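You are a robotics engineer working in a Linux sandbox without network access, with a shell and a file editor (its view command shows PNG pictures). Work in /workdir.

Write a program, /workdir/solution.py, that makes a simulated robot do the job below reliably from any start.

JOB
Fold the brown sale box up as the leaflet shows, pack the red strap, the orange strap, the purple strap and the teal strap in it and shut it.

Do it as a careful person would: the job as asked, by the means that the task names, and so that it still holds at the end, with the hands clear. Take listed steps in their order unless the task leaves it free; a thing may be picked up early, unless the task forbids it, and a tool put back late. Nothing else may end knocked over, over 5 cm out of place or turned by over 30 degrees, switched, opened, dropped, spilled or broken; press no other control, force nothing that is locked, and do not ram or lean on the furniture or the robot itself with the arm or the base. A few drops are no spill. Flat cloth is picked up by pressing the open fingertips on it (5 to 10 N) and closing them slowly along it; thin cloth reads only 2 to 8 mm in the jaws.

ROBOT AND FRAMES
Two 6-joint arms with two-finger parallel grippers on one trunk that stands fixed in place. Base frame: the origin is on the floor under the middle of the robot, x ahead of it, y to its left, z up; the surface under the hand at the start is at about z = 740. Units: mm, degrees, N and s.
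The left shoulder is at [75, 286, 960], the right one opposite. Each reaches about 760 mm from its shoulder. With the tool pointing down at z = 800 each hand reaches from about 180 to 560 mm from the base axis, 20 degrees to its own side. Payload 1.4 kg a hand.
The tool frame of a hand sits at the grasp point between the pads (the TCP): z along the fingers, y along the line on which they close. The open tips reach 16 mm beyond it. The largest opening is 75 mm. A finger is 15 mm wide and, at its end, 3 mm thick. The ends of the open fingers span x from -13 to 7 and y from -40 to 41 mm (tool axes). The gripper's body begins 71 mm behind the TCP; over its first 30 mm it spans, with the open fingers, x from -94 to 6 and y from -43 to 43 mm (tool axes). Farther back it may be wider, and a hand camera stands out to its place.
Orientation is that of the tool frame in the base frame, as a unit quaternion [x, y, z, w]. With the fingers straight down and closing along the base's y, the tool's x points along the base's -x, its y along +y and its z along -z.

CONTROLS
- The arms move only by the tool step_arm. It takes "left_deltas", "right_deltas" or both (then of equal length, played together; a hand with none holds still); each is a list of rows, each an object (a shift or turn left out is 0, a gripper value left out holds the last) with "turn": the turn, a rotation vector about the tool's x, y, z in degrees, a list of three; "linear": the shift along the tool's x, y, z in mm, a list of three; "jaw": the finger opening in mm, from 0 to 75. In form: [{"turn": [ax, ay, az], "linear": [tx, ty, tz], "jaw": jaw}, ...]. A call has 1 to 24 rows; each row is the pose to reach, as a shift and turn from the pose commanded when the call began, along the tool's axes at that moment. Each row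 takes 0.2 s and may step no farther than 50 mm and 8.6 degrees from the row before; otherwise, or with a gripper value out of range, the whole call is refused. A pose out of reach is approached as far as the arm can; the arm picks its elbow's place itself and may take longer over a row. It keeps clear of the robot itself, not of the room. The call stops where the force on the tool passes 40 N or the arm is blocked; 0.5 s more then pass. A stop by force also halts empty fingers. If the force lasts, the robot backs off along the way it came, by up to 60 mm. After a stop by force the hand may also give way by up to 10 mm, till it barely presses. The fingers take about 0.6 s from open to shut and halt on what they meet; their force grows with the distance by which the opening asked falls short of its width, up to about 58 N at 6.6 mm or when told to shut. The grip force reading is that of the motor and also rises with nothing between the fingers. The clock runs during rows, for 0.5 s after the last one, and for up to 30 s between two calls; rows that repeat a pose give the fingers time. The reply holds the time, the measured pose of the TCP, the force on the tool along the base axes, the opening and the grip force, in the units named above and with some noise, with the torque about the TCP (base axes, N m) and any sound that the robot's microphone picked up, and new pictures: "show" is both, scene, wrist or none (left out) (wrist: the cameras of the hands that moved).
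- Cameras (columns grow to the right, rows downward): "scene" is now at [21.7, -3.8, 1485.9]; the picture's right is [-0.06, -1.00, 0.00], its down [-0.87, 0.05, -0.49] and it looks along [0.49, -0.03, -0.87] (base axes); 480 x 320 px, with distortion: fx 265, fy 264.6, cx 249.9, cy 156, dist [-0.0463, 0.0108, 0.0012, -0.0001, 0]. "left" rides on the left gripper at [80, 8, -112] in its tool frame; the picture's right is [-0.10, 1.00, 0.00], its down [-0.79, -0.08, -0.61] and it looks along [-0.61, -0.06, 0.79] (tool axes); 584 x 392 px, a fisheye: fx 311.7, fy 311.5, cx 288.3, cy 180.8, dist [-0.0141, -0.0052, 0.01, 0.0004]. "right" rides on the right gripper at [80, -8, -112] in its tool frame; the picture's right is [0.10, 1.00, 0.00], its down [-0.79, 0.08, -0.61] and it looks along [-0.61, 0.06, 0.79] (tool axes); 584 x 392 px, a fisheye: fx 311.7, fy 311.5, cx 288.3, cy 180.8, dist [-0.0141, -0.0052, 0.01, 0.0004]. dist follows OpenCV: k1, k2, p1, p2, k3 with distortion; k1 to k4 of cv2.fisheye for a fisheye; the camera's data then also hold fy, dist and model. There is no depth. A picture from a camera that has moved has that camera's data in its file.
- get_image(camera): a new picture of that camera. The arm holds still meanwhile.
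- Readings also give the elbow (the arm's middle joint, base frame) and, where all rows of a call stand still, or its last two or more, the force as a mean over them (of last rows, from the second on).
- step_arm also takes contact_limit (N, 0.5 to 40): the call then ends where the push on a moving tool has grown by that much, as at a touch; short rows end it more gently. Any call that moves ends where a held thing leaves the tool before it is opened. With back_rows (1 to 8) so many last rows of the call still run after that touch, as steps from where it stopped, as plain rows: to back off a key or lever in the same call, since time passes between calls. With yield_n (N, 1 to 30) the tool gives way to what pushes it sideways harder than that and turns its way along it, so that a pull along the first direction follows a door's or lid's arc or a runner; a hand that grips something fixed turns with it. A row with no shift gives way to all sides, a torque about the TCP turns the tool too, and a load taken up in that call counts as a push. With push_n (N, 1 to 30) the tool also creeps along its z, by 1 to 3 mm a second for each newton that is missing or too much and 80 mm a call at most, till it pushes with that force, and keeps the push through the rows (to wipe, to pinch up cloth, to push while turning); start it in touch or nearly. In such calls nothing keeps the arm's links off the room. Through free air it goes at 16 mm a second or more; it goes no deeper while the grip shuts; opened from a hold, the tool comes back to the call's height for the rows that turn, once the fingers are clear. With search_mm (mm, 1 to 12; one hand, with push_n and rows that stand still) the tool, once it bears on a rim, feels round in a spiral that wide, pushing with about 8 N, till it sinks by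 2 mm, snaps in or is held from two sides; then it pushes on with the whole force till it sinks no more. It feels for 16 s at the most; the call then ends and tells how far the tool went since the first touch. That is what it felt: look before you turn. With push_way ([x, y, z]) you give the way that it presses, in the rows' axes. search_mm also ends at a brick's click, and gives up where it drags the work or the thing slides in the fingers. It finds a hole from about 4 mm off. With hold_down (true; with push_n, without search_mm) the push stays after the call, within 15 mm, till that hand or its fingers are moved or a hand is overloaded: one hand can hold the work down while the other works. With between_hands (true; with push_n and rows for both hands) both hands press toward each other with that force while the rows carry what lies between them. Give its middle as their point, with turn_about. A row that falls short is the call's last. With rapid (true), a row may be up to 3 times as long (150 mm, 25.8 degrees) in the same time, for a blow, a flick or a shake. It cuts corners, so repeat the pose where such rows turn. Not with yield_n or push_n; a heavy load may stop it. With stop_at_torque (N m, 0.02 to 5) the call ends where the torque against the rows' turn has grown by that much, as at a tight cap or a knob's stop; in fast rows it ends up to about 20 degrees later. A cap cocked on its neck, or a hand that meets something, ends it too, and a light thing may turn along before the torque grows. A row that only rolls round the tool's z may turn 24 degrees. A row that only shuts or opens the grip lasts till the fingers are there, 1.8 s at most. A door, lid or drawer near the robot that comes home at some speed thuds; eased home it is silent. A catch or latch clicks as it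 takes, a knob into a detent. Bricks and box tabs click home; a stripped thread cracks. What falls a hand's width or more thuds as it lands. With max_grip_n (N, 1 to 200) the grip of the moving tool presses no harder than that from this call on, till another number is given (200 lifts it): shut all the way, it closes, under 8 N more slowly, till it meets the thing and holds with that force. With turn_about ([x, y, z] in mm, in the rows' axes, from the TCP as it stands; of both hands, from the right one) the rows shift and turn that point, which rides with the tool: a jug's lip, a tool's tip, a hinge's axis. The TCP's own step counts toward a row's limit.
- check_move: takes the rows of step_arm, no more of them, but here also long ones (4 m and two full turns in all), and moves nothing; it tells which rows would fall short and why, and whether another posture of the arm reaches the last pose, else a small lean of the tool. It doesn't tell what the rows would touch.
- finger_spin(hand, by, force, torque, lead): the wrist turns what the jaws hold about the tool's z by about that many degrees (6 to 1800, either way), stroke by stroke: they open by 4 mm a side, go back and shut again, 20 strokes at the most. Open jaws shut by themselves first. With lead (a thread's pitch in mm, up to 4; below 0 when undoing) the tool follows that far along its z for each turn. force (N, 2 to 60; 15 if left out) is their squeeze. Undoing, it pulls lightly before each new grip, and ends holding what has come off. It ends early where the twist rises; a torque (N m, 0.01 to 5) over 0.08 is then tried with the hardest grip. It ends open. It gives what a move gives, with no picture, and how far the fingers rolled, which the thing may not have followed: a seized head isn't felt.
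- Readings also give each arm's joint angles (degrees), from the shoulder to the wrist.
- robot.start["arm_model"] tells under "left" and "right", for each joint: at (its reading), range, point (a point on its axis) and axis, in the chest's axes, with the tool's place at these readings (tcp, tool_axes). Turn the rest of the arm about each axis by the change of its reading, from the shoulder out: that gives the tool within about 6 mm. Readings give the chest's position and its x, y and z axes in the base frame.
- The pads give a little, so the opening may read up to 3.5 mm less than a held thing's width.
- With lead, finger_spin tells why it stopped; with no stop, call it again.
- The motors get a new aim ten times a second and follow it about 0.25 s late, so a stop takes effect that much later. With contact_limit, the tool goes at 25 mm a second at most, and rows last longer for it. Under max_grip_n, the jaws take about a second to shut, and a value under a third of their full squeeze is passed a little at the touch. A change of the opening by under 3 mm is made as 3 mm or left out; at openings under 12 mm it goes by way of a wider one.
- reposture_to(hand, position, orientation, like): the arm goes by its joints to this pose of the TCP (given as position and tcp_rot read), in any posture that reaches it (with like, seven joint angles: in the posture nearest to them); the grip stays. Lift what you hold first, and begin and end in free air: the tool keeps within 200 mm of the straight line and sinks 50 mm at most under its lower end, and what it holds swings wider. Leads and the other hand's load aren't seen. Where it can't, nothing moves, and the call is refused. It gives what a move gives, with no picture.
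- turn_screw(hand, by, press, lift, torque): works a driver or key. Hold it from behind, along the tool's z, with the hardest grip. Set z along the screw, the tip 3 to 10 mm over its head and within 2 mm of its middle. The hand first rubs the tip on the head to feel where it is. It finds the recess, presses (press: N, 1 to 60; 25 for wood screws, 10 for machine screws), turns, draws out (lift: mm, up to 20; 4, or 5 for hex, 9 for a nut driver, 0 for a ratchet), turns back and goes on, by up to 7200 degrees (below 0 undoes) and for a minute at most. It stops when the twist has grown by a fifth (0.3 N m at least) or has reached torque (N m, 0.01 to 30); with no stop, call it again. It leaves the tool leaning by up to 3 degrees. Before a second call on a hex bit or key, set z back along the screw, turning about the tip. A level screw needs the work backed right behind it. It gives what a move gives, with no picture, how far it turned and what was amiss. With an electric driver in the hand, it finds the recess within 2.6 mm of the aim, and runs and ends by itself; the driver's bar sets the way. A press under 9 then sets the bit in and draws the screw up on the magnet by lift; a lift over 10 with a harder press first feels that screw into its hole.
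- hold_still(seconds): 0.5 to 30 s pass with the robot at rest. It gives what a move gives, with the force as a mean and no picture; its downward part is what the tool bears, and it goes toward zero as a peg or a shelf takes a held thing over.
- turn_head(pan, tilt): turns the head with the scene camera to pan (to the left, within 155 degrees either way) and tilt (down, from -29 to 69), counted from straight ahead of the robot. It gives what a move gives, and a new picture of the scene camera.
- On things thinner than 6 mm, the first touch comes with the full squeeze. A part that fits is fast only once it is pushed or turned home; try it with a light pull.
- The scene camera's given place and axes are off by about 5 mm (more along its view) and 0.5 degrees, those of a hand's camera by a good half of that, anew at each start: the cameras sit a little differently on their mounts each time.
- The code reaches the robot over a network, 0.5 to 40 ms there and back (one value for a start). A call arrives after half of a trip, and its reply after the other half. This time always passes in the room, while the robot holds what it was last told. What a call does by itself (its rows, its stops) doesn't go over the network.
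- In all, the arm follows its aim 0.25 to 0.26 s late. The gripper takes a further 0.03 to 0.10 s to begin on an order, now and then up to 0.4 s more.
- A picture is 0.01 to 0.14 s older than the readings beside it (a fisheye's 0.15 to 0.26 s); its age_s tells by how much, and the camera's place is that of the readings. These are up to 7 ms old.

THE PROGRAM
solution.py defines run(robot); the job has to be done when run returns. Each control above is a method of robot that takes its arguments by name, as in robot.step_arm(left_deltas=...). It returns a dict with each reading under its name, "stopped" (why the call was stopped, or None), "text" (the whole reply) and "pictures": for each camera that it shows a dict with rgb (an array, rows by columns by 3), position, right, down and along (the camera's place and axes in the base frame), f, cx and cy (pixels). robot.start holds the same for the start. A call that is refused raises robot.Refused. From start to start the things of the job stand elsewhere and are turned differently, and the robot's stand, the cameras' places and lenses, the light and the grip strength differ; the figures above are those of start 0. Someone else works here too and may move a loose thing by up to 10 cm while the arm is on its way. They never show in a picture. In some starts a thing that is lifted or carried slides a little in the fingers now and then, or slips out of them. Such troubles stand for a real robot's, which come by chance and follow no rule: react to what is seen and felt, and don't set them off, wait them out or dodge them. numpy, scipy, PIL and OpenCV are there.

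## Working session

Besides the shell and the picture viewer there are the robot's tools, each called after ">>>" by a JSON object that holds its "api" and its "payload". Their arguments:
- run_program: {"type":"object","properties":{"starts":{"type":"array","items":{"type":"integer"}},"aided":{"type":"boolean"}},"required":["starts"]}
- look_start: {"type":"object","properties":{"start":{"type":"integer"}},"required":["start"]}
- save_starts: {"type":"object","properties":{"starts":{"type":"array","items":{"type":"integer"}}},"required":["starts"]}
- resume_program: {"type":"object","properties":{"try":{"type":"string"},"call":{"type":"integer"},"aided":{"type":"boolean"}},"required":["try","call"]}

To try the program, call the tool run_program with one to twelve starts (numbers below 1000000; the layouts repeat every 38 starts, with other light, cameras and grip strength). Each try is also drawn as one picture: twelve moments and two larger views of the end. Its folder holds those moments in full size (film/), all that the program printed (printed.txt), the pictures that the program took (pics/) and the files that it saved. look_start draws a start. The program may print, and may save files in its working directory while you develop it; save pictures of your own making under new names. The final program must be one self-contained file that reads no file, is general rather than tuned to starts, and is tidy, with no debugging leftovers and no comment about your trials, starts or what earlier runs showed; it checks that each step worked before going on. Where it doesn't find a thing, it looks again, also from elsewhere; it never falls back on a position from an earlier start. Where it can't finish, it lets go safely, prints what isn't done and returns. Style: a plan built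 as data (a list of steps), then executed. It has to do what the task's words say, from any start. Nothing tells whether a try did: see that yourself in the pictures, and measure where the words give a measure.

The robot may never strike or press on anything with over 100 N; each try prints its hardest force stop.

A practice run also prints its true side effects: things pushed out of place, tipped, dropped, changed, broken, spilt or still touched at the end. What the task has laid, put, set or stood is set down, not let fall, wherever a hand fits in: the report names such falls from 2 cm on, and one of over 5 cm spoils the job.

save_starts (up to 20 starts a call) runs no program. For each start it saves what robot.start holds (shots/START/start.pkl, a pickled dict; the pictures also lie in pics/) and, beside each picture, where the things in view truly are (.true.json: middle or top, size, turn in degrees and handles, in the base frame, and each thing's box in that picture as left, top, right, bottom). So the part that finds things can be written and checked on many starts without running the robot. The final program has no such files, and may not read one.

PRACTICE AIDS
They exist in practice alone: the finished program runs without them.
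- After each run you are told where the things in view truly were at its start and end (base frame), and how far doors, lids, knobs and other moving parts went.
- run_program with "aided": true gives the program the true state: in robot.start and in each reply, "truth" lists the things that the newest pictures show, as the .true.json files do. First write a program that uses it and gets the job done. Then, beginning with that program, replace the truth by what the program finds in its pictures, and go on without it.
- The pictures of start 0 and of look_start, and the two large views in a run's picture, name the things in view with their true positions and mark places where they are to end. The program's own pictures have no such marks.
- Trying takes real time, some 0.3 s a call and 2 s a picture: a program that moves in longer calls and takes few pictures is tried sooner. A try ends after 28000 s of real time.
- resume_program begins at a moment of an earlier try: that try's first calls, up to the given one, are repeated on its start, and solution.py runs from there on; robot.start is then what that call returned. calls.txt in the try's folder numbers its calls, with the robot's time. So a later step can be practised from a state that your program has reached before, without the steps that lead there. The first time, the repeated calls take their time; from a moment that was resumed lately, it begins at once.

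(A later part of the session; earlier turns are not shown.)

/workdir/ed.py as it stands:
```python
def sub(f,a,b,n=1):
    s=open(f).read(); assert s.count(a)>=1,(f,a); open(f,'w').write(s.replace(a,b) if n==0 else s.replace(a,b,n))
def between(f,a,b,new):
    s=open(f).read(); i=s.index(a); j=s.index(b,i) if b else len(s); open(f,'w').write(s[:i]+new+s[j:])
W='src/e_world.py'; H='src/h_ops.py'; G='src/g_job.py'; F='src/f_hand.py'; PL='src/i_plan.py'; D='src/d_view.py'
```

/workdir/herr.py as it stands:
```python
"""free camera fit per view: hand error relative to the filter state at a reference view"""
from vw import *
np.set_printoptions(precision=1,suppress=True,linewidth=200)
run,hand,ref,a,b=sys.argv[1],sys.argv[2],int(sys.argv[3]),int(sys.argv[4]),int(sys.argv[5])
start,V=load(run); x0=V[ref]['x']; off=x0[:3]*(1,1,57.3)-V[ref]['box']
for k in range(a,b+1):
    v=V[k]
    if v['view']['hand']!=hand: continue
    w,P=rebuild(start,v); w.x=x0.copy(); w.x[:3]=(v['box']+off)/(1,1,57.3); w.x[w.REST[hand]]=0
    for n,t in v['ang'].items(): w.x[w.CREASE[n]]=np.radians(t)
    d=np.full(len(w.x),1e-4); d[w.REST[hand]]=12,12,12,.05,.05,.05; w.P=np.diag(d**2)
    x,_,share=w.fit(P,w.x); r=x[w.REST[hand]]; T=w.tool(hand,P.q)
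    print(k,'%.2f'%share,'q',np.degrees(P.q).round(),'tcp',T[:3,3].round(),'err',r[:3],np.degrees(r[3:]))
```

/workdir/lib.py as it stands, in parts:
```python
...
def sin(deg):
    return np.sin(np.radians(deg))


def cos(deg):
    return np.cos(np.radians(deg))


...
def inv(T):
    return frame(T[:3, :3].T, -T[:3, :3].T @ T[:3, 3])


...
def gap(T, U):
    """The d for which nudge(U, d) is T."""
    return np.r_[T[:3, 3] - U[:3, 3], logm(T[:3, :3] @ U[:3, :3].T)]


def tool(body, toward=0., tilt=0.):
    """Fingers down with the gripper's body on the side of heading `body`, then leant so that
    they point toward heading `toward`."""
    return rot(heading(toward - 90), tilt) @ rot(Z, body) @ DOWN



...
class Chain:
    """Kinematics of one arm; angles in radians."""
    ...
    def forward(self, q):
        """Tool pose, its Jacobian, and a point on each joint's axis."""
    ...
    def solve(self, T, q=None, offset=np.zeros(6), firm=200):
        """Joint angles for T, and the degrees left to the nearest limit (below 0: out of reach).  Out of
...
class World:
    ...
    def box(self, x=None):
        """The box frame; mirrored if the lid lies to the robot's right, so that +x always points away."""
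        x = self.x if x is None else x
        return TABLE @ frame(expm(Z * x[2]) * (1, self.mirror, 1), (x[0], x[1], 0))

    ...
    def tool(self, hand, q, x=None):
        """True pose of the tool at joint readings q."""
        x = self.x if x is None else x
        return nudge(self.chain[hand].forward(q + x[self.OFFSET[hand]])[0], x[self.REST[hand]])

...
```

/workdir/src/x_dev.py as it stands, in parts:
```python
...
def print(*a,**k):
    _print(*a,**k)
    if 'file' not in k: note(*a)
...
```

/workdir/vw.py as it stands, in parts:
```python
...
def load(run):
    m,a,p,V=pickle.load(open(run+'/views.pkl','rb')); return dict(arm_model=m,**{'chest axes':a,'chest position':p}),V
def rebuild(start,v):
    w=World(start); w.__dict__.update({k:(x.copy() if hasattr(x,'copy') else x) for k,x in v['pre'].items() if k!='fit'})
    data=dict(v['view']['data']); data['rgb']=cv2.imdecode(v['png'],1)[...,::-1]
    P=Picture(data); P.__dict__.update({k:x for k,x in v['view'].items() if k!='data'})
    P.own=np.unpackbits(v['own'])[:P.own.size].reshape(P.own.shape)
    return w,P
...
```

```bash
cd /workdir && python3 - <<'E'
from vw import *
np.set_printoptions(precision=1,suppress=True,linewidth=200)
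for run,ks in (('118_start3',(62,64,67,79,80)),('118_start10',(46,48,49,50)),('118_start24',(52,54,55)),('118_start1',(49,50,56))):
    start,V=load('runs/'+run)
    for k in ks:
        v=V[k]; w,P=rebuild(start,v); h=P.hand
        print(run,k,'q',np.degrees(P.q).round(),'on_tool',P.on_tool[:3,3],'off',np.degrees(v['x'][w.OFFSET[h]]),'sd',np.degrees(np.sqrt(np.diag(w.P)[w.OFFSET[h]])).round(2).tolist(),'rest',v['x'][w.REST[h]]*(1,1,1,57,57,57),'age',P.data.get('age_s'))
E
python3 herr.py runs/118_start10 right 46 44 52; python3 herr.py runs/118_start24 left 52 51 57;  python3 vw.py runs/118_start3 65,81
```

```text
118_start3 62 q [ 4. 34. 95. 46. 90.  0.] on_tool [  80.6    7.3 -111.4] off [-2.   0.3  0.4  4.4  0.3 -1. ] sd [0.17, 0.23, 0.36, 0.19, 0.09, 0.18] rest [-0.3 -0.5  2.  -0.2 -0.4 -0. ] age 0.223
118_start3 64 q [ 24.  74.  22.  80.  90. -69.] on_tool [  79.2    7.8 -111.8] off [-2.   0.3  0.4  4.4  0.3 -1. ] sd [0.17, 0.23, 0.36, 0.19, 0.09, 0.18] rest [-0. -0.  0. -0. -0. -0.] age 0.231
118_start3 67 q [ 24.  63.  41.  70.  90. -68.] on_tool [  79.3    7.4 -111.2] off [-1.5  0.9 -0.6  4.8  0.3 -0.8] sd [0.17, 0.21, 0.34, 0.18, 0.09, 0.18] rest [-5.  -2.5  0.  -0.4  0.3 -0.5] age 0.239
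118_start3 79 q [ 21.  60.  47.  67.  90. -65.] on_tool [  79.4    7.7 -111.7] off [-1.1  1.6 -1.6  5.3  0.3 -0.6] sd [0.16, 0.18, 0.3, 0.16, 0.08, 0.16] rest [ 0.1 -0.2  0.  -0.1  0.3  0. ] age 0.207
118_start3 80 q [ 28.  36.  92.  47.  90. -59.] on_tool [  79.6    7.4 -111.1] off [-1.1  1.6 -1.6  5.3  0.3 -0.6] sd [0.16, 0.18, 0.3, 0.16, 0.08, 0.16] rest [ 0.  -0.   0.  -0.   0.1  0. ] age 0.218
118_start10 46 q [ -4.  30. 101.  44.  90.  -5.] on_tool [  80.    -7.6 -112.3] off [-1.3 -0.3  1.1  3.2  0.4  0.1] sd [0.2, 0.33, 0.51, 0.24, 0.09, 0.19] rest [-0.5  0.2  0.7  0.2 -0.4  0.1] age 0.222
118_start10 48 q [ 19.  56.  56.  64.  89. -71.] on_tool [  80.3   -8.2 -112.3] off [-1.3 -0.2  1.1  3.3  0.4  0.1] sd [0.2, 0.32, 0.51, 0.24, 0.09, 0.18] rest [-1.1 -0.5 -0.2 -0.1  0.3  0.2] age 0.234
118_start10 49 q [ 19.  59.  50.  66.  89. -71.] on_tool [  80.    -7.7 -112.4] off [-1.3 -0.1  0.9  3.4  0.4  0.1] sd [0.19, 0.3, 0.48, 0.23, 0.09, 0.18] rest [-1.2 -0.3 -1.5 -0.1  0.3  0.2] age 0.221
118_start10 50 q [ 19.  61.  46.  68.  90. -71.] on_tool [  80.2   -7.6 -112.3] off [-1.3 -0.   0.8  3.4  0.4  0. ] sd [0.19, 0.3, 0.48, 0.23, 0.09, 0.18] rest [-1.1 -0.2 -1.5 -0.   0.4  0.2] age 0.223
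118_start24 52 q [ 3. 41. 85. 59. 92.  2.] on_tool [  80.2    8.3 -111.3] off [ 2.  -1.2  1.4 -6.  -2.  -1. ] sd [0.17, 0.3, 0.51, 0.25, 0.09, 0.17] rest [-0.7 -0.3  2.5 -0.2 -0.2 -0.2] age 0.169
118_start24 54 q [ 25.  61.  49.  76.  92. -68.] on_tool [  80.8    7.8 -111.2] off [ 2.  -1.1  1.3 -6.1 -2.  -1. ] sd [0.17, 0.3, 0.51, 0.25, 0.09, 0.17] rest [ 0.9 -0.8 -2.3  0.1 -0.   0.2] age 0.177
118_start24 55 q [ 25.  63.  44.  79.  92. -68.] on_tool [  81.     7.9 -111.1] off [ 2.  -1.   1.2 -6.  -2.  -1. ] sd [0.16, 0.29, 0.49, 0.24, 0.09, 0.17] rest [ 0.6 -0.9 -2.5  0.1 -0.   0.1] age 0.184
118_start1 49 q [ 34.  65.  41.  78.  89. -65.] on_tool [  81.3    8.  -111. ] off [ 0.2 -0.4  0.  -2.3  0.4 -1. ] sd [0.17, 0.3, 0.5, 0.26, 0.1, 0.19] rest [-0.  -0.1 -1.2 -0.   0.   0. ] age 0.232
118_start1 50 q [ 33.  68.  35.  80.  90. -66.] on_tool [  81.6    8.2 -111. ] off [ 0.2 -0.4 -0.  -2.3  0.4 -1. ] sd [0.16, 0.28, 0.48, 0.25, 0.1, 0.19] rest [-0.3 -0.2 -1.2 -0.  -0.  -0. ] age 0.231
118_start1 56 q [ 27.  69.  32.  81.  89. -62.] on_tool [  80.9    8.1 -111. ] off [ 0.2 -0.4  0.1 -2.4  0.4 -1. ] sd [0.16, 0.27, 0.46, 0.24, 0.09, 0.18] rest [ 0.4  0.2 -1.2 -0.2  0.   0. ] age 0.207
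44 0.99 q [ -5.  29. 103.  44.  89.  -6.] tcp [ 380. -339.  827.] err [-1.1  1.1  0.8] [ 0.6 -0.6  0.2]
45 1.00 q [ -6.  29. 102.  44.  90.  -7.] tcp [ 382. -350.  828.] err [-0.7  0.   1.2] [ 0.3 -0.6  0. ]
46 0.98 q [ -4.  30. 101.  44.  90.  -5.] tcp [ 388. -338.  827.] err [-1.5 -0.  -3.2] [ 0.9 -0.6 -0.1]
47 0.75 q [ 12.  31. 100.  46.  90.  11.] tcp [ 385. -231.  829.] err [ 2.9 -4.2 -6.3] [ 1.1 -0.9  1. ]
48 0.92 q [ 19.  56.  56.  64.  89. -71.] tcp [ 522. -191.  829.] err [-3.9 -1.8 -3.4] [0.1 1.  0.4]
49 0.94 q [ 19.  59.  50.  66.  89. -71.] tcp [ 532. -188.  828.] err [-7.  -0.4 -6.5] [0.5 1.2 0.6]
50 0.94 q [ 19.  61.  46.  68.  90. -71.] tcp [ 537. -190.  830.] err [-10.6  -2.6  -5.4] [ 0.5  1.1 -0.1]
51 0.94 q [ 19.  60.  48.  67.  90. -71.] tcp [ 537. -192.  829.] err [-9.1 -1.7 -5.1] [0.5 1.1 0.2]
52 0.93 q [ 19.  59.  49.  67.  90. -71.] tcp [ 536. -193.  829.] err [-8.5 -1.1 -4.9] [0.5 1.  0.3]
51 0.92 q [ 3. 39. 87. 59. 92.  2.] tcp [428. 266. 828.] err [-1.3 -2.8  2.4] [-0.4 -0.4 -0.1]
52 1.00 q [ 3. 41. 85. 59. 92.  2.] tcp [436. 267. 824.] err [-1.1 -0.6  2.6] [-0.2 -0.2  0. ]
53 0.99 q [ 4. 41. 85. 60. 92.  3.] tcp [434. 261. 824.] err [ 0.2 -0.4 -0.9] [-0.9 -0.4 -0.3]
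54 0.90 q [ 25.  61.  49.  76.  92. -68.] tcp [509. 119. 826.] err [ 8.5 -6.  -6.8] [-0.5  1.1 -1. ]
55 0.93 q [ 25.  63.  44.  79.  92. -68.] tcp [513. 113. 830.] err [ 5.2 -6.9 -6.1] [-0.4  0.8 -0.6]
56 0.95 q [ 25.  61.  47.  77.  92. -68.] tcp [510. 117. 832.] err [ 5.4 -7.5 -5.7] [-0.3  0.7 -0.7]
57 0.79 q [ 25.  61.  49.  77.  92. -68.] tcp [508. 120. 829.] err [ 7.2 -7.5 -7. ] [-1.1  1.1 -1. ]
```

View /workdir/v/o.png

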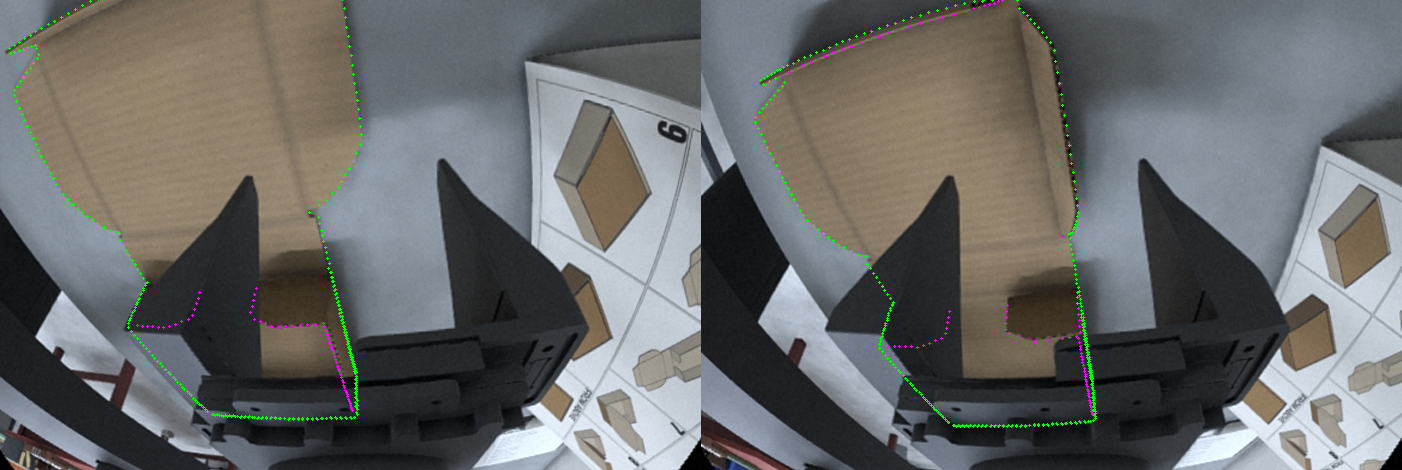

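```bash
cd /workdir && cat > herr2.py <<'E'
from vw import *
import glob
data=[]
for run in sorted(glob.glob('runs/11[78]_start*')):
    start,V=load(run); last=None
    for k,v in enumerate(V):
        hand=v['view']['hand']
        if not hand or k<7 or (last is not None and np.allclose(last,v['view']['q'])): continue
        last=v['view']['q']
        w,P=rebuild(start,v); w.x=v['x'].copy()
        for n,t in v['ang'].items(): w.x[w.CREASE[n]]=np.radians(t)
        d=np.full(len(w.x),1e-4); d[w.REST[hand]]=12,12,12,.05,.05,.05; w.P=np.diag(d**2)
        x,S,share=w.fit(P,w.x)
        if share<.85: continue
        tb=x.copy(); tb[:3]=v['box']/(1,1,57.3)
        T=w.box(tb)@inv(w.box(x))@w.tool(hand,P.q,x)
        T0,J,pts=w.chain[hand].forward(P.q)
        i=w.REST[hand]
        data.append(dict(run=run[5:],hand=hand,k=k,q=P.q,e=gap(T,T0),J=J,T=T0,pts=pts,S=S[i,i],box=v['box']))
pickle.dump(data,open('herr.pkl','wb')); print(len(data))
E
time python3 herr2.py
cat > herr3.py <<'E'
import pickle,numpy as np,collections
np.set_printoptions(precision=2,suppress=True,linewidth=200)
data=pickle.load(open('herr.pkl','rb')); G=collections.defaultdict(list)
for d in data: G[d['run'],d['hand']].append(d)
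q0=np.radians([0,35,95,45,90,0]); Z=np.array([0,0,1.])
def grav(d):
    # torque per joint of unit masses at elbow, wrist, gripper
    com=[(2,d['pts'][2]),(3,d['pts'][3]),(6,d['T'][:3,3]-d['T'][:3,2]*110)]
    ax=d['J'][3:].T; t=np.zeros(6)
    for n,p in com:
        for j in range(n): t[j]+=np.cross(p-d['pts'][j],-Z)@ax[j]/400
    return t
def feats(d,model):
    J,q=d['J'],d['q']; F=[J]; s=[np.radians([2,2,2,4,2,2])]
    if 'm' in model: R=d['T'][:3,:3]; F+=[np.block([[R,0*R],[0*R,R]])]; s+=[[2,2,2,.006,.006,.006]]
    if 'g' in model: F+=[J*grav(d)]; s+=[np.full(6,.03)]
    if 'd' in model: F+=[J*(q-q0)]; s+=[np.full(6,.03)]
    if 's' in model: F+=[J*np.sin(q),J*np.cos(q)]; s+=[np.full(12,.02)]
    if 'f' in model: F+=[J*x for x in q-q0]; s+=[np.full(36,.015)]
    if 'b' in model: p=d['T'][:3,3]-d['pts'][0]; F+=[np.r_[np.eye(3),np.zeros((3,3))],np.r_[np.cross(np.eye(3),p).T,np.eye(3)]]; s+=[[3,3,3,.01,.01,.01]]
    if 'u' in model: a=d['pts'][2]-d['pts'][1]; a/=np.linalg.norm(a); F+=[np.r_[np.cross(a,d['T'][:3,3]-d['pts'][1]),a][:,None]]; s+=[[.05]]
    return np.hstack(F)*np.concatenate(s),np.concatenate(s)
Wt=1/np.array([1.5,1.5,1.5,.005,.005,.007])
def fit(D,model):
    A=np.array([feats(d,model)[0]*Wt[:,None] for d in D]); b=np.array([d['e']*Wt for d in D]); w=np.ones(len(D))
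    for _ in range(3):
        AA=(A*w[:,None,None]).reshape(-1,A.shape[2]); H=np.linalg.inv(AA.T@AA+np.eye(A.shape[2])); p=H@AA.T@(b*w[:,None]).ravel(); r=b-A@p; w=1/np.sqrt(1+(r**2).mean(1)/4)
    loo=np.array([np.linalg.solve(np.eye(6)-wi**2*a@H@a.T,ri) for a,ri,wi in zip(A,r,w)])
    return loo/Wt*(1,1,1,57.3,57.3,57.3),p*feats(D[0],model)[1]
if __name__=='__main__':
  for model in ('','m','mg','mu','mb','md','ms','mf','mgu','mgb','mgs','mgf','mgsfbu'):
    R=np.vstack([fit(D,model)[0] for D in G.values() if len(D)>12]); print('%-7s'%model,'rms',np.sqrt((R**2).mean(0)),'p98',np.percentile(np.abs(R),98,axis=0))
E
python3 herr3.py
```

```text
631
        rms [3.08 4.52 2.81 0.46 0.61 0.43] p98 [ 8.39 13.45  7.26  1.25  1.54  1.24]
m       rms [3.3  4.14 2.68 0.46 0.59 0.43] p98 [ 9.83 11.21  6.98  1.21  1.57  1.16]
mg      rms [3.13 3.91 2.19 0.48 0.56 0.42] p98 [ 9.45 10.03  6.23  1.25  1.46  1.14]
mu      rms [2.96 3.95 2.69 0.5  0.61 0.39] p98 [ 8.57 10.89  7.09  1.3   1.63  0.96]
mb      rms [2.51 2.22 2.   0.38 0.55 0.42] p98 [8.75 6.95 5.38 1.05 1.59 1.2 ]
md      rms [3.14 3.22 2.09 0.47 0.57 0.5 ] p98 [8.62 9.55 5.74 1.24 1.48 1.34]
ms      rms [3.01 3.21 1.95 0.45 0.56 0.5 ] p98 [8.02 9.66 4.96 1.13 1.47 1.28]
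mf      rms [1.85 1.9  1.81 0.32 0.51 0.35] p98 [4.87 4.93 4.76 0.94 1.54 0.86]
mgu     rms [2.71 3.69 2.23 0.51 0.59 0.38] p98 [8.11 9.86 6.8  1.24 1.64 0.97]
mgb     rms [2.43 2.24 1.9  0.36 0.52 0.42] p98 [8.64 6.82 4.87 0.98 1.49 1.19]
mgs     rms [2.97 3.2  1.94 0.44 0.55 0.49] p98 [ 7.98 10.05  5.    1.14  1.48  1.25]
mgf     rms [1.89 1.88 1.88 0.31 0.52 0.35] p98 [5.02 5.   5.57 0.96 1.63 0.85]
mgsfbu  rms [1.81 1.7  1.8  0.3  0.49 0.34] p98 [4.82 4.53 4.72 0.86 1.57 0.89]
real	1m18.101s
user	1m18.211s
sys	0m0.286s
```

```bash
cd /workdir && python3 - <<'E'
from ed import *
sub('herr3.py',"    if 'u' in model:","""    p=d['T'][:3,3]-d['pts'][0]; E3=np.eye(3)
    if 'B' in model: F+=[np.r_[E3,0*E3],np.r_[np.cross(E3,p).T,E3]]; s+=[[15,15,15,.03,.03,.03]]
    if 'P' in model: F+=[np.r_[E3,0*E3]]; s+=[[15,15,15]]
    if 'R' in model: F+=[np.r_[np.cross(E3,p).T,E3]]; s+=[[.03,.03,.03]]
    if 'L' in model:
        for a,b in ((1,2),(2,3)): v=d['pts'][b]-d['pts'][a]; F+=[np.r_[v/np.linalg.norm(v),0,0,0][:,None]]; s+=[[8]]
    if 'k' in model: F+=[J*np.tanh(grav(d)*20)]; s+=[np.full(6,.01)]
    if 'u' in model:""")
between('herr3.py',"  for model in",None,"""  for model in ('P','R','B','mB','mBg','mBL','mBu','mBd','mBk','mBf','mBgd','mBgk'):
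    R=np.vstack([fit(D,model)[0] for D in G.values() if len(D)>12]); print('%-7s'%model,'rms',np.sqrt((R**2).mean(0)),'p98',np.percentile(np.abs(R),98,axis=0))
  for k,D in G.items():
    if len(D)>20: p=fit(D,'mB')[1]; print(k,len(D),np.degrees(p[:6]).round(1),'m',p[6:9].round(1),'B',p[12:15].round(0),np.degrees(p[15:]).round(1))
""")
E
python3 herr3.py
```

```text
P       rms [2.54 2.43 2.03 0.46 0.6  0.43] p98 [8.01 7.88 4.74 1.28 1.63 1.24]
R       rms [3.04 4.49 2.78 0.4  0.59 0.43] p98 [ 8.41 13.12  7.54  1.09  1.51  1.22]
B       rms [2.45 2.38 1.98 0.39 0.58 0.43] p98 [7.72 7.64 5.51 1.07 1.54 1.19]
mB      rms [2.46 2.14 1.98 0.38 0.56 0.42] p98 [8.44 6.2  5.75 1.03 1.64 1.2 ]
mBg     rms [2.3  2.19 1.9  0.36 0.53 0.42] p98 [7.72 5.96 5.5  0.95 1.52 1.18]
mBL     rms [2.45 2.24 1.88 0.38 0.55 0.42] p98 [8.54 6.35 5.34 1.03 1.59 1.2 ]
mBu     rms [2.25 1.96 1.99 0.4  0.56 0.38] p98 [7.38 5.21 5.58 1.17 1.61 0.97]
mBd     rms [2.33 2.08 1.9  0.35 0.51 0.41] p98 [8.39 6.13 5.75 0.97 1.46 1.11]
mBk     rms [2.38 2.13 1.98 0.35 0.57 0.41] p98 [8.07 6.06 5.69 0.89 1.57 1.11]
mBf     rms [1.84 1.74 1.81 0.3  0.49 0.35] p98 [4.68 4.75 4.82 0.85 1.61 0.86]
mBgd    rms [2.24 2.06 1.85 0.35 0.52 0.41] p98 [7.68 5.92 5.63 0.94 1.48 1.12]
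mBgk    rms [2.29 2.19 1.89 0.35 0.53 0.41] p98 [8.03 5.79 5.2  0.92 1.53 1.09]
('117_start11', 'right') 24 [-0.1  0.9  1.  -2.2 -0.6  2.1] m [ 0.2 -0.3 -2. ] B [-2. -1.  5.] [-0.3 -0.8 -0.1]
('117_start11', 'left') 30 [ 0.2  1.4  0.2 -2.4  1.9  2.5] m [ 0.1 -0.1 -2. ] B [-8. -1. -2.] [-0.3 -1.6 -0.1]
('117_start17', 'left') 27 [ 0.5  0.3  0.5 -0.5  2.4  1.7] m [-0.6  0.6 -1. ] B [ 1. -1.  0.] [-0.2 -0.5 -0.4]
('117_start17', 'right') 28 [-0.3  2.3 -0.3  2.5 -2.5  0.1] m [-0.   0.1 -1.9] B [11. -5. -5.] [ 0.3 -2.  -0.2]
('117_start20', 'right') 27 [ 0.2  0.5  2.  -6.8  0.7 -0.8] m [-0.5  0.2 -2. ] B [-16.   0.  11.] [-0.3 -0.3  0.2]
('117_start20', 'left') 24 [-0.1  1.7  0.6 -1.2 -0.8 -2.1] m [-0.6 -1.  -1.4] B [-1.  1.  0.] [-0.1 -1.8  0.1]
('117_start21', 'right') 27 [ 0.2  0.8  1.  -1.4 -0.1  0.5] m [-0.   0.2 -1.7] B [ 2. -2.  4.] [-0.2 -0.7  0.2]
('117_start21', 'left') 22 [-0.3  1.   1.  -2.6 -1.3  2.4] m [ 0.  -0.1 -2.3] B [-5.  3. -0.] [-0.2 -1.3  0.2]
('117_start24', 'right') 22 [ 0.4  1.2  1.6  0.5 -0.2  0.2] m [-0.3 -0.4 -1.6] B [13. -4.  4.] [-0.  -1.2  0.3]
('117_start24', 'left') 32 [-0.4  1.4  3.1 -9.1 -2.6 -1.4] m [-0.9  2.4 -4.4] B [-18.  -1.  12.] [-0.2 -1.1  0.3]
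('118_start1', 'right') 29 [ 0.1  1.2  0.5 -3.2  0.  -0.2] m [-0.5 -0.6 -2.1] B [-9.  0.  5.] [-0.5 -0.9  0.1]
('118_start1', 'left') 29 [-0.1  1.6  0.2 -3.1 -0.5 -1. ] m [ 0.   1.1 -2. ] B [-11.  -1.   1.] [-0.2 -1.6  0.1]
('118_start10', 'left') 25 [ 0.   0.5  1.6 -1.2  0.1  2.4] m [-0.9 -1.4 -0.6] B [4. 2. 5.] [-0.  -0.6 -0. ]
('118_start10', 'right') 25 [-0.2  1.8 -0.5  3.4 -0.3 -0.5] m [-1.9  2.1 -3.3] B [12.  0.  1.] [-0.3 -0.5 -0.1]
('118_start12', 'right') 74 [-0.5 -1.1  0.3  1.1 -2.9 -3.3] m [-0.3 -1.4  1.3] B [ 4. -0. -0.] [-1.   0.6 -0.4]
('118_start24', 'right') 25 [0.3 1.  1.7 0.3 0.3 0.1] m [-0.1 -0.1 -0.7] B [12. -1.  6.] [-0.2 -0.9  0.2]
('118_start24', 'left') 24 [ -0.5   0.4   5.  -11.   -2.6  -1.6] m [ 0.1  1.3 -2.3] B [-17.  -3.  23.] [ 0.4 -0.3  0.4]
('118_start3', 'right') 36 [-0.1  0.5  1.6 -2.5 -1.3 -1.9] m [-0.2  0.2 -2. ] B [ 0. -1.  5.] [-0.2 -0.7 -0. ]
('118_start3', 'left') 45 [ 1.9  3.5 -4.2  7.9  1.2  1.5] m [-3.8 -1.5 -4.5] B [ 17.  22. -16.] [-1.5 -1.2 -1.4]
('118_start35', 'right') 24 [ 0.5  1.1  1.3 -3.5  2.  -1.2] m [ 0.5 -0.2 -2.2] B [-4.  3.  8.] [-0.3 -0.7  0.4]
('118_start35', 'left') 24 [-0.4  1.5 -0.2  3.9 -1.5  2.2] m [-0.1 -0.9 -0.4] B [14.  4. -4.] [-0.3 -1.4  0.3]
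```

```bash
cd /workdir && python3 - <<'E'
from ed import *
sub('herr3.py',"    if 'u' in model:","""    if 'w' in model: F+=[(J*np.r_[0,0,0,1,1,1][:,None])[:,3:]]; s+=[[.06,.04,.04]]
    if 'W' in model: F+=[(J*np.r_[0,0,0,1,1,1][:,None])[:,[0,3,4]]]; s+=[[.04,.06,.04]]
    if 't' in model: F+=[np.r_[0*E3,d['T'][:3,:3]]]; s+=[[.06,.06,.06]]
    if 'o' in model: F+=[np.r_[0*E3,E3]]; s+=[[.06,.06,.06]]
    if 'r' in model: F+=[np.r_[np.cross(J[3:,1],Z),0,0,0][:,None],np.r_[J[3:,1],0,0,0][:,None],np.r_[Z,0,0,0][:,None]]; s+=[[12,12,12]]
    if 'u' in model:""")
between('herr3.py',"  for model in",None,"""  for model in ('w','W','t','o','r','wP','rP','rPg','rPgm','wPg','Pg','PgRu','Pf'):
    R=np.vstack([fit(D,model)[0] for D in G.values() if len(D)>12]); print('%-7s'%model,'rms',np.sqrt((R**2).mean(0)),'p98',np.percentile(np.abs(R),98,axis=0))
  for k,D in G.items():
    if len(D)>20: E=np.array([d['e'] for d in D])*(1,1,1,57.3,57.3,57.3); print(k,E.mean(0).round(1),E.std(0).round(1))
""")
E
python3 herr3.py
```

```text
w       rms [2.64 3.55 2.68 0.45 0.59 0.43] p98 [ 8.63 10.22  8.    1.28  1.54  1.19]
W       rms [2.7  3.55 2.7  0.45 0.59 0.42] p98 [ 8.7  10.39  8.22  1.23  1.53  1.18]
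t       rms [3.11 4.34 2.77 0.46 0.6  0.43] p98 [ 9.69 12.73  7.77  1.27  1.58  1.19]
o       rms [2.78 3.92 2.49 0.51 0.6  0.42] p98 [ 8.59 11.97  7.23  1.29  1.64  1.21]
r       rms [2.51 3.46 2.02 0.45 0.61 0.44] p98 [ 7.74 10.01  4.79  1.26  1.62  1.26]
wP      rms [2.34 2.42 2.03 0.45 0.6  0.43] p98 [7.74 7.64 5.99 1.26 1.63 1.19]
rP      rms [2.31 2.31 2.03 0.46 0.6  0.43] p98 [7.73 6.72 4.73 1.28 1.66 1.2 ]
rPg     rms [2.22 2.21 1.98 0.47 0.55 0.43] p98 [7.2  5.73 4.79 1.21 1.69 1.19]
rPgm    rms [2.22 2.07 1.98 0.44 0.55 0.43] p98 [7.64 5.92 4.9  1.11 1.62 1.21]
wPg     rms [2.23 2.29 1.97 0.47 0.54 0.43] p98 [7.47 6.74 5.77 1.22 1.62 1.18]
Pg      rms [2.4  2.32 1.98 0.47 0.54 0.43] p98 [7.78 6.94 4.82 1.2  1.54 1.22]
PgRu    rms [2.17 2.06 1.93 0.43 0.52 0.38] p98 [7.15 5.69 5.58 1.12 1.5  0.94]
Pf      rms [1.87 1.78 1.76 0.34 0.5  0.35] p98 [4.87 4.61 4.52 0.96 1.58 0.84]
('117_start11', 'right') [-1.5 -0.1  0.2  0.5 -0.6 -2.3] [1.2 1.9 1.4 0.2 0.6 0.3]
('117_start11', 'left') [ 0.1 -2.5 -0.6  1.1 -3.2  2.4] [1.9 2.1 1.5 0.7 0.9 0.4]
('117_start17', 'left') [ 1.  -0.4  1.5  2.  -1.4  0.8] [1.3 1.9 2.  0.4 1.  0.3]
('117_start17', 'right') [-0.2 -8.3 -3.8  0.1  3.1 -0.3] [2.  3.7 2.5 1.3 0.5 0.5]
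('117_start20', 'right') [-2.   6.7 -0.8  0.9 -4.5  1.3] [3.5 4.7 3.  1.3 0.7 0.3]
('117_start20', 'left') [ 0.1  1.4 -1.2 -0.1 -0.9 -2. ] [1.6 1.4 2.  0.6 0.6 0.4]
('117_start21', 'right') [-0.3 -0.5 -0.1 -0.3 -0.2 -0.1] [1.2 2.3 2.3 0.3 0.6 0.3]
('117_start21', 'left') [-2.   0.9 -0.5 -1.6 -1.1  2.9] [2.2 2.5 2.2 0.4 0.8 0.5]
('117_start24', 'right') [ 1.3 -7.1 -1.7 -1.6  1.2  0.4] [2.6 5.3 4.5 0.9 1.2 0.4]
('117_start24', 'left') [  0.3 -10.9  -1.9  -4.6  -4.   -0.6] [5.5 4.8 5.3 0.9 0.9 0.5]
('118_start1', 'right') [-1.   3.1  0.5  0.2 -2.3  0.4] [1.8 2.9 1.8 0.5 0.7 0.4]
('118_start1', 'left') [-0.8 -4.4  0.9 -1.3 -2.7 -0.8] [2.3 2.4 2.5 0.5 0.4 0.3]
('118_start10', 'left') [-1.4  3.9 -0.4  0.7  0.1  2.4] [1.8 2.8 2.4 0.5 0.9 0.3]
('118_start10', 'right') [-1.8 -5.8 -5.  -1.3  4.2  0.2] [3.3 4.4 2.6 1.  0.7 0.3]
('118_start12', 'right') [ 4.8 -0.5 -5.5 -1.   2.4  3.7] [1.  1.2 0.7 0.8 0.2 0.4]
('118_start24', 'right') [ 0.9 -6.2 -1.1 -1.7  1.2  0.3] [1.8 4.4 2.5 0.7 0.7 0.4]
('118_start24', 'left') [ 0.4 -8.6 -0.7 -4.3 -4.6 -0.6] [5.4 4.  5.5 0.9 1.  0.5]
('118_start3', 'right') [ 0.4  0.3 -0.2  1.2 -0.7  1.8] [1.6 1.8 1.7 0.3 0.9 0.4]
('118_start3', 'left') [-5.6  7.8 -5.4  2.6  4.3 -1.6] [11.5  8.8  3.9  1.1  1.1  1. ]
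('118_start35', 'right') [ 1.5  2.7  1.  -1.6 -2.4  2. ] [2.6 2.6 2.3 0.6 0.6 0.4]
('118_start35', 'left') [ 1.1 14.7 -5.   1.8  3.7  2.7] [2.8 4.6 2.4 1.2 0.8 0.4]
```

```bash
cd /workdir && cat > herr4.py <<'E'
from herr3 import *
import sys
np.set_printoptions(precision=1)
for key in (('118_start3','left'),('118_start24','left')):
  D=G[key]; r,p=fit(D,'P'); print(np.degrees(p[:6]),p[6:]); last=None
  for d,ri in zip(D,r):
    if last is not None and np.abs(d['q']-last).max()<.06: continue
    last=d['q']; print(d['k'],np.degrees(d['q']).round().astype(int),d['T'][:3,3].round().astype(int),'e',d['e']*(1,1,1,57.3,57.3,57.3),'res',ri[:3],d['box'])
E
python3 herr4.py
```

```text
[ 3.2  1.8 -4.6  7.8  0.5  1.7] [ 16.4  22.4 -11.1]
8 [ 29   9 132  34  90   6] [263 180 824] e [ 5.8 12.9 -0.2  2.7  4.2 -1.4] res [ 1.  -1.   0.4] [320. -61.  20.]
25 [22 52 62 61 89 -2] [482 129 833] e [ 0.1  7.6 -3.5  2.1  5.5 -1.3] res [6.6 3.7 0.3] [ 412. -104.    2.]
27 [25 35 93 47 90  1] [404 140 832] e [ 1.1 11.5 -1.6  2.4  4.1 -1.3] res [2.6 4.5 1.3] [ 412. -104.    2.]
29 [23 37 89 49 90  0] [419 145 832] e [-0.7 10.8 -2.   2.3  4.2 -0.7] res [0.9 4.7 1.1] [406. -96.  -1.]
30 [ 29  27 107  22  59 -56] [407  46 840] e [  1.3  16.2 -10.    2.8   3.8  -0. ] res [5.4 9.4 1.1] [406. -96.  -1.]
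47 [28 52 63 60 90 98] [482  22 835] e [ 0.1 14.1 -5.3  2.5  4.8 -0.6] res [9.6 8.4 3.2] [402. -97.  -2.]
48 [ 32  57  56  63  89 102] [479 -10 827] e [-3.5 11.6 -7.4  2.8  4.6 -1.2] res [8.4 4.6 1.6] [405. -83.  -4.]
49 [ 39  28 104  42  90 100] [341  18 832] e [ 4.4 17.1 -5.2  3.5  3.4 -0.9] res [8.1 5.3 2.2] [405. -83.  -4.]
51 [ 27  28 106  25  58 -61] [414  58 839] e [ 0.7 12.6 -7.6  2.7  3.8 -0.3] res [4.5 6.  3. ] [406. -85.  -4.]
58 [ 40  38  94  18  58 -46] [401 -63 833] e [  6.2  17.7 -11.7   4.2   3.1   0.1] res [16.   9.3  2.3] [406. -85.  -4.]
61 [ 4 34 95 46 89  1] [432 271 829] e [-5.4  0.1  1.1  0.3  4.3 -0.5] res [-11.2  -2.1   3.9] [405. -85.  -4.]
64 [ 24  74  22  80  90 -69] [559 121 829] e [-27.2  -8.  -10.7   1.8   5.8  -3.2] res [-14.2 -12.1  -3.4] [406. -82.  -4.]
67 [ 24  63  41  70  90 -68] [546 125 836] e [-14.7  -0.5  -8.1   1.8   5.5  -2.3] res [-5.  -4.2 -1.4] [406. -82.  -4.]
68 [ 24  69  31  75  90 -68] [557 126 833] e [-19.2  -4.8  -9.9   1.8   5.7  -3.1] res [-7.8 -8.4 -2.8] [406. -82.  -4.]
69 [ 23  71  27  77  90 -68] [562 132 833] e [-22.   -8.3 -10.8   1.8   5.9  -3.6] res [-10.1 -11.6  -3.5] [406. -81.  -4.]
71 [ 24  64  40  70  90 -68] [550 128 833] e [-14.3  -2.8  -8.6   1.8   5.5  -3. ] res [-4.4 -6.2 -1.7] [406. -81.  -4.]
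72 [ 23  69  31  75  90 -68] [558 132 832] e [-23.1  -5.3 -10.3   1.8   5.9  -2.7] res [-11.9  -8.6  -3.2] [406. -81.  -3.]
73 [ 22  71  27  77  90 -68] [563 138 835] e [-23.   -8.3  -9.9   1.9   5.8  -3.2] res [-11.4 -11.5  -2.7] [406. -81.  -3.]
75 [ 23  64  40  71  90 -68] [552 131 838] e [-15.6  -2.7  -9.1   1.8   5.7  -2.6] res [-5.8 -5.9 -2.1] [406. -81.  -3.]
77 [ 22  70  27  76  90 -68] [567 137 834] e [-25.2  -6.6 -11.    1.9   5.9  -2.6] res [-13.7  -9.3  -3.4] [401. -81.  -1.]
78 [ 21  67  33  73  90 -67] [564 149 834] e [-18.6  -7.2 -10.7   2.2   5.9  -3. ] res [-8.4 -9.4 -3.6] [394. -82.   0.]
79 [ 21  60  47  67  90 -65] [548 151 837] e [-10.6   0.1  -6.5   1.8   5.1  -2.3] res [-2.7 -2.3  0.3] [391. -82.   0.]
80 [ 28  36  92  47  90 -59] [435 140 832] e [ 4.7 14.1 -3.7  2.6  4.4 -1. ] res [6.5 7.2 1. ] [379. -82.   5.]
85 [ 26  22 113  39  90   2] [341 163 828] e [ 0.  12.3 -0.6  2.3  3.9 -0.5] res [-2.3  2.6  1.5] [374. -81.   7.]
87 [23 39 86 50 89 -1] [428 144 829] e [ 1.7 10.8 -0.6  2.4  3.8 -1.1] res [3.9 5.1 2.5] [414. -95.   0.]
89 [23 37 91 47 89  0] [412 150 826] e [ 0.8 11.2 -1.2  2.2  4.1 -1.1] res [1.9 5.  1.7] [414. -95.   0.]
92 [ 50  12 128  36  90 -40] [251 117 827] e [ 6.7 20.2 -4.3  4.   2.6 -0.6] res [ 4.9  3.3 -3. ] [398. -93.   0.]
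96 [ 33   6 134  27  77 -55] [296 145 830] e [ 4.1 16.7 -5.3  3.2  3.4 -0.8] res [ 2.   3.3 -0.4] [395. -92.   0.]
97 [ 44   8 111  52  86 -45] [296 102 909] e [ 3.3 16.8 -4.6  3.9  2.8 -1. ] res [ 5.8 -0.2 -3.7] [396. -93.   0.]
99 [46 68 32 67 90  2] [430 -80 833] e [-19.7  10.1  -7.8   5.    3.2  -2.5] res [-1.4 -5.4  0.1] [396. -92.   0.]
100 [44 70 27 69 90  1] [445 -74 841] e [-24.8   6.4  -8.8   5.    3.4  -2.8] res [-6.1 -8.6 -0.3] [401. -91.   0.]
101 [48 72 26 78 90  6] [388 -71 821] e [-23.    8.9  -8.1   3.6   1.3  -2.7] res [ -5.6 -10.   -3.6] [401. -91.   0.]
102 [47 74 20 80 89  5] [398 -74 832] e [-26.2   7.4  -7.8   4.8   2.9  -3. ] res [ -7.6 -11.8  -2.3] [401. -91.   0.]
[ -0.8   0.1   5.2 -11.2  -2.3  -1.5] [-15.4  -1.9  25.2]
8 [ 1 64 40 73 91 -6] [535 297 828] e [15.9 -5.7 -5.1 -2.5 -4.6 -1.6] res [ 7.6 -4.7 -2.5] [487.  45. -11.]
10 [ 21  30 100  48  94  12] [382 180 835] e [-4.2 -8.7  0.2 -4.  -5.2 -0.5] res [-2.1 -0.9 -0.2] [406. -68.   1.]
11 [ 23  33 101  37  60 -61] [404  98 818] e [-0.7 -6.8  7.7 -3.9 -5.  -0.5] res [ 1.9  1.4 -0.3] [406. -68.   1.]
15 [18 44 80 63 92  0] [411 188 831] e [-4.5 -5.4 -3.4 -4.1 -5.6  0.2] res [-4.4  2.1  1.5] [385. -72.  -6.]
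22 [ 24  33  99  38  61 -61] [408  89 821] e [-0.1 -4.9  7.4 -3.9 -4.8 -0.5] res [ 2.1  3.8 -0.3] [406. -74.   0.]
37 [22 55 63 64 82 99] [480  65 814] e [ 1.9 -6.7  5.  -4.7 -4.3 -0.8] res [0.7 2.  0.9] [405. -76.  -1.]
38 [ 24  58  58  67  83 103] [482  40 818] e [  0.4 -10.4   4.8  -4.8  -4.1  -1.3] res [-2.1 -0.5  0.6] [405. -76.  -1.]
39 [ 36  33  98  55  92 100] [336  50 823] e [ -5.2 -10.6   3.2  -5.7  -3.6  -0.9] res [ 0.2  1.1 -0.4] [405. -76.  -1.]
41 [ 24  33  98  38  60 -61] [412  88 824] e [-0.  -8.4  8.1 -3.9 -5.1 -1.2] res [2.1 0.1 0.2] [406. -76.  -1.]
48 [ 37  43  86  32  60 -46] [411 -29 815] e [-2.9 -9.2 10.3 -4.1 -4.2 -1.1] res [ 0.   1.  -0.1] [406. -76.  -1.]
51 [ 3 39 87 59 92  2] [410 284 831] e [-2.4 -3.4 -1.  -2.7 -6.1 -0. ] res [-2.3 -0.   3.2] [409. -79.  -1.]
54 [ 25  61  49  76  92 -68] [497 149 827] e [  9.1 -11.8  -9.   -5.5  -3.   -0.8] res [ 4.6 -0.7 -4.3] [397. -77.  -4.]
55 [ 25  63  44  79  92 -68] [501 143 831] e [  5.5 -13.5  -6.9  -4.8  -3.6  -0.5] res [-0.4 -1.9 -2.2] [397. -77.  -3.]
56 [ 25  61  47  77  92 -68] [499 147 832] e [  5.5 -14.   -6.5  -4.7  -3.7  -0.7] res [ 0.3 -2.8 -1.9] [397. -78.  -3.]
58 [ 25  59  51  76  92 -67] [492 148 833] e [  6.6 -13.4  -5.8  -4.8  -3.7  -1.1] res [ 2.3 -2.4 -1.2] [395. -77.  -2.]
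59 [ 25  55  58  72  92 -66] [483 153 832] e [  4.3 -11.7  -5.1  -4.9  -3.8  -1. ] res [ 1.  -1.  -0.7] [386. -80.   4.]
60 [ 23  60  50  76  92 -62] [498 166 832] e [  6.  -11.   -5.6  -5.   -4.1  -0.9] res [ 1.  -0.7 -0.7] [386. -80.   4.]
61 [ 49  13 126  46  92 -35] [232 149 834] e [ -8.3 -16.9  -6.7  -5.5  -2.6  -0.2] res [ 2.3 -6.1 -6.5] [386. -80.   4.]
```

```bash
cd /workdir && cat > herr5.py <<'E'
from herr3 import *
def seq(D,model):
    """sequential: predict view j from all earlier ones, minus the residual left at the last one (if near)"""
    A=np.array([feats(d,model)[0]*Wt[:,None] for d in D]); b=np.array([d['e']*Wt for d in D]); out=[]
    w=np.array([1/(1+max(0,60-np.degrees(d['q'][2]))/8) for d in D])
    for j in range(4,len(D)):
        AA=(A[:j]*w[:j,None,None]).reshape(-1,A.shape[2]); p=np.linalg.solve(AA.T@AA+np.eye(A.shape[2]),AA.T@(b[:j]*w[:j,None]).ravel()); r=(b-A@p)/Wt*(1,1,1,57.3,57.3,57.3)
        for i in range(j):
            dist=np.linalg.norm(D[j]['T'][:3,3]-D[i]['T'][:3,3])
            if 45<dist<150 and np.linalg.norm(D[j]['q']-D[i]['q'])<1 and min(D[j]['q'][2],D[i]['q'][2])>np.radians(52): out.append(r[j]-r[i])
    return out
for model in ('','P','wP','f','Pf','Pg','B','mB'):
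    R=np.array([r for D in G.values() for r in seq(D,model)]); print('%-5s'%model,len(R),'rms',np.sqrt((R**2).mean(0)),'p98',np.percentile(np.abs(R),98,axis=0))
E
python3 herr5.py
```

```text
      1178 rms [2.05 4.45 2.88 0.39 0.75 0.4 ] p98 [5.04 9.83 7.85 0.95 2.04 1.01]
P     1178 rms [1.9  2.41 2.34 0.39 0.74 0.4 ] p98 [4.33 4.78 7.62 0.96 2.02 1.01]
wP    1178 rms [1.97 2.32 2.34 0.39 0.74 0.4 ] p98 [4.35 4.6  7.86 0.96 2.01 1.02]
f     1178 rms [2.05 2.26 2.37 0.36 0.71 0.4 ] p98 [5.51 6.73 7.74 0.92 2.02 1.02]
Pf    1178 rms [1.85 1.87 2.29 0.36 0.71 0.39] p98 [4.67 4.75 7.75 0.92 2.01 1.05]
Pg    1178 rms [1.98 2.34 2.34 0.41 0.73 0.4 ] p98 [4.26 4.55 7.59 0.97 1.98 1.02]
B     1178 rms [1.84 2.29 2.27 0.37 0.72 0.4 ] p98 [4.19 4.43 7.7  0.95 2.01 0.99]
mB    1178 rms [1.81 2.17 2.29 0.36 0.73 0.4 ] p98 [4.17 4.29 7.59 0.92 1.99 1.01]
```

```bash
cd /workdir && cat > herr6.py <<'E'
from herr3 import *
import herr3,lib
start=pickle.load(open('shots/0/start.pkl','rb')); C={h:lib.Chain(start,h) for h in lib.HANDS}
def evid(qref,sp,so=(2,2,2,4,2,2)):
    tot=0; R=[]
    for (run,h),D in G.items():
        D=[d for d in D if d['q'][2]>np.radians(55)]
        if len(D)<12 or len(D)>60: continue
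        Jr=np.zeros((6,6))
        if qref is not None: Jr[:3]=C[h].forward(np.radians(qref))[1][:3]
        A=np.vstack([np.c_[(d['J']-Jr)*np.radians(so),np.eye(6)[:,:3]*sp]*Wt[:,None]*.6 for d in D]); b=np.concatenate([d['e']*Wt*.6 for d in D])
        H=A.T@A+np.eye(9); p=np.linalg.solve(H,A.T@b); tot+=((b-A@p)**2).sum()+p@p+np.linalg.slogdet(H)[1]; R.append(p*np.r_[so,[sp]*3])
    return round(tot),np.sqrt((np.array(R)**2).mean(0))
print('none',evid(None,12))
for q0 in (-15,0,15,30):
  for rest in ((35,95,45,90,0),(10,100,70,90,0),(0,90,0,90,0)):
    print(q0,rest,evid((q0,*rest),3),evid((q0,*rest),6)[0])
E
python3 herr6.py
```

```text
none (2431, array([ 0.51,  0.61,  1.22,  3.13,  1.39,  1.57, 12.2 ,  1.99,  3.16]))
-15 (35, 95, 45, 90, 0) (2274, array([0.5 , 0.64, 1.25, 3.25, 1.38, 1.58, 0.74, 2.95, 1.13])) 2332
-15 (10, 100, 70, 90, 0) (2280, array([0.5 , 0.59, 1.22, 3.2 , 1.38, 1.58, 1.06, 2.83, 1.56])) 2334
-15 (0, 90, 0, 90, 0) (2892, array([ 0.47,  0.64,  1.69,  4.1 ,  1.39,  1.56,  7.16,  1.46, 13.67])) 2511
0 (35, 95, 45, 90, 0) (2253, array([0.5 , 0.61, 1.25, 3.16, 1.38, 1.58, 0.98, 1.15, 1.12])) 2326
0 (10, 100, 70, 90, 0) (2261, array([0.49, 0.56, 1.22, 3.12, 1.38, 1.58, 0.99, 1.38, 1.49])) 2328
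0 (0, 90, 0, 90, 0) (2888, array([ 0.49,  0.64,  1.77,  4.18,  1.38,  1.58,  7.21,  1.75, 13.63])) 2508
15 (35, 95, 45, 90, 0) (2277, array([0.51, 0.6 , 1.25, 3.13, 1.38, 1.58, 1.02, 3.54, 1.12])) 2332
15 (10, 100, 70, 90, 0) (2286, array([0.49, 0.54, 1.24, 3.03, 1.39, 1.57, 1.18, 3.57, 1.48])) 2335
15 (0, 90, 0, 90, 0) (2882, array([ 0.54,  0.65,  1.82,  4.16,  1.38,  1.61,  7.26,  2.13, 13.44])) 2507
30 (35, 95, 45, 90, 0) (2349, array([0.51, 0.61, 1.25, 3.18, 1.38, 1.58, 1.38, 6.56, 1.12])) 2351
30 (10, 100, 70, 90, 0) (2355, array([0.49, 0.55, 1.25, 2.95, 1.39, 1.56, 2.11, 6.24, 1.52])) 2353
30 (0, 90, 0, 90, 0) (2875, array([ 0.6 ,  0.69,  1.84,  4.03,  1.38,  1.63,  7.29,  2.45, 13.12])) 2507
```

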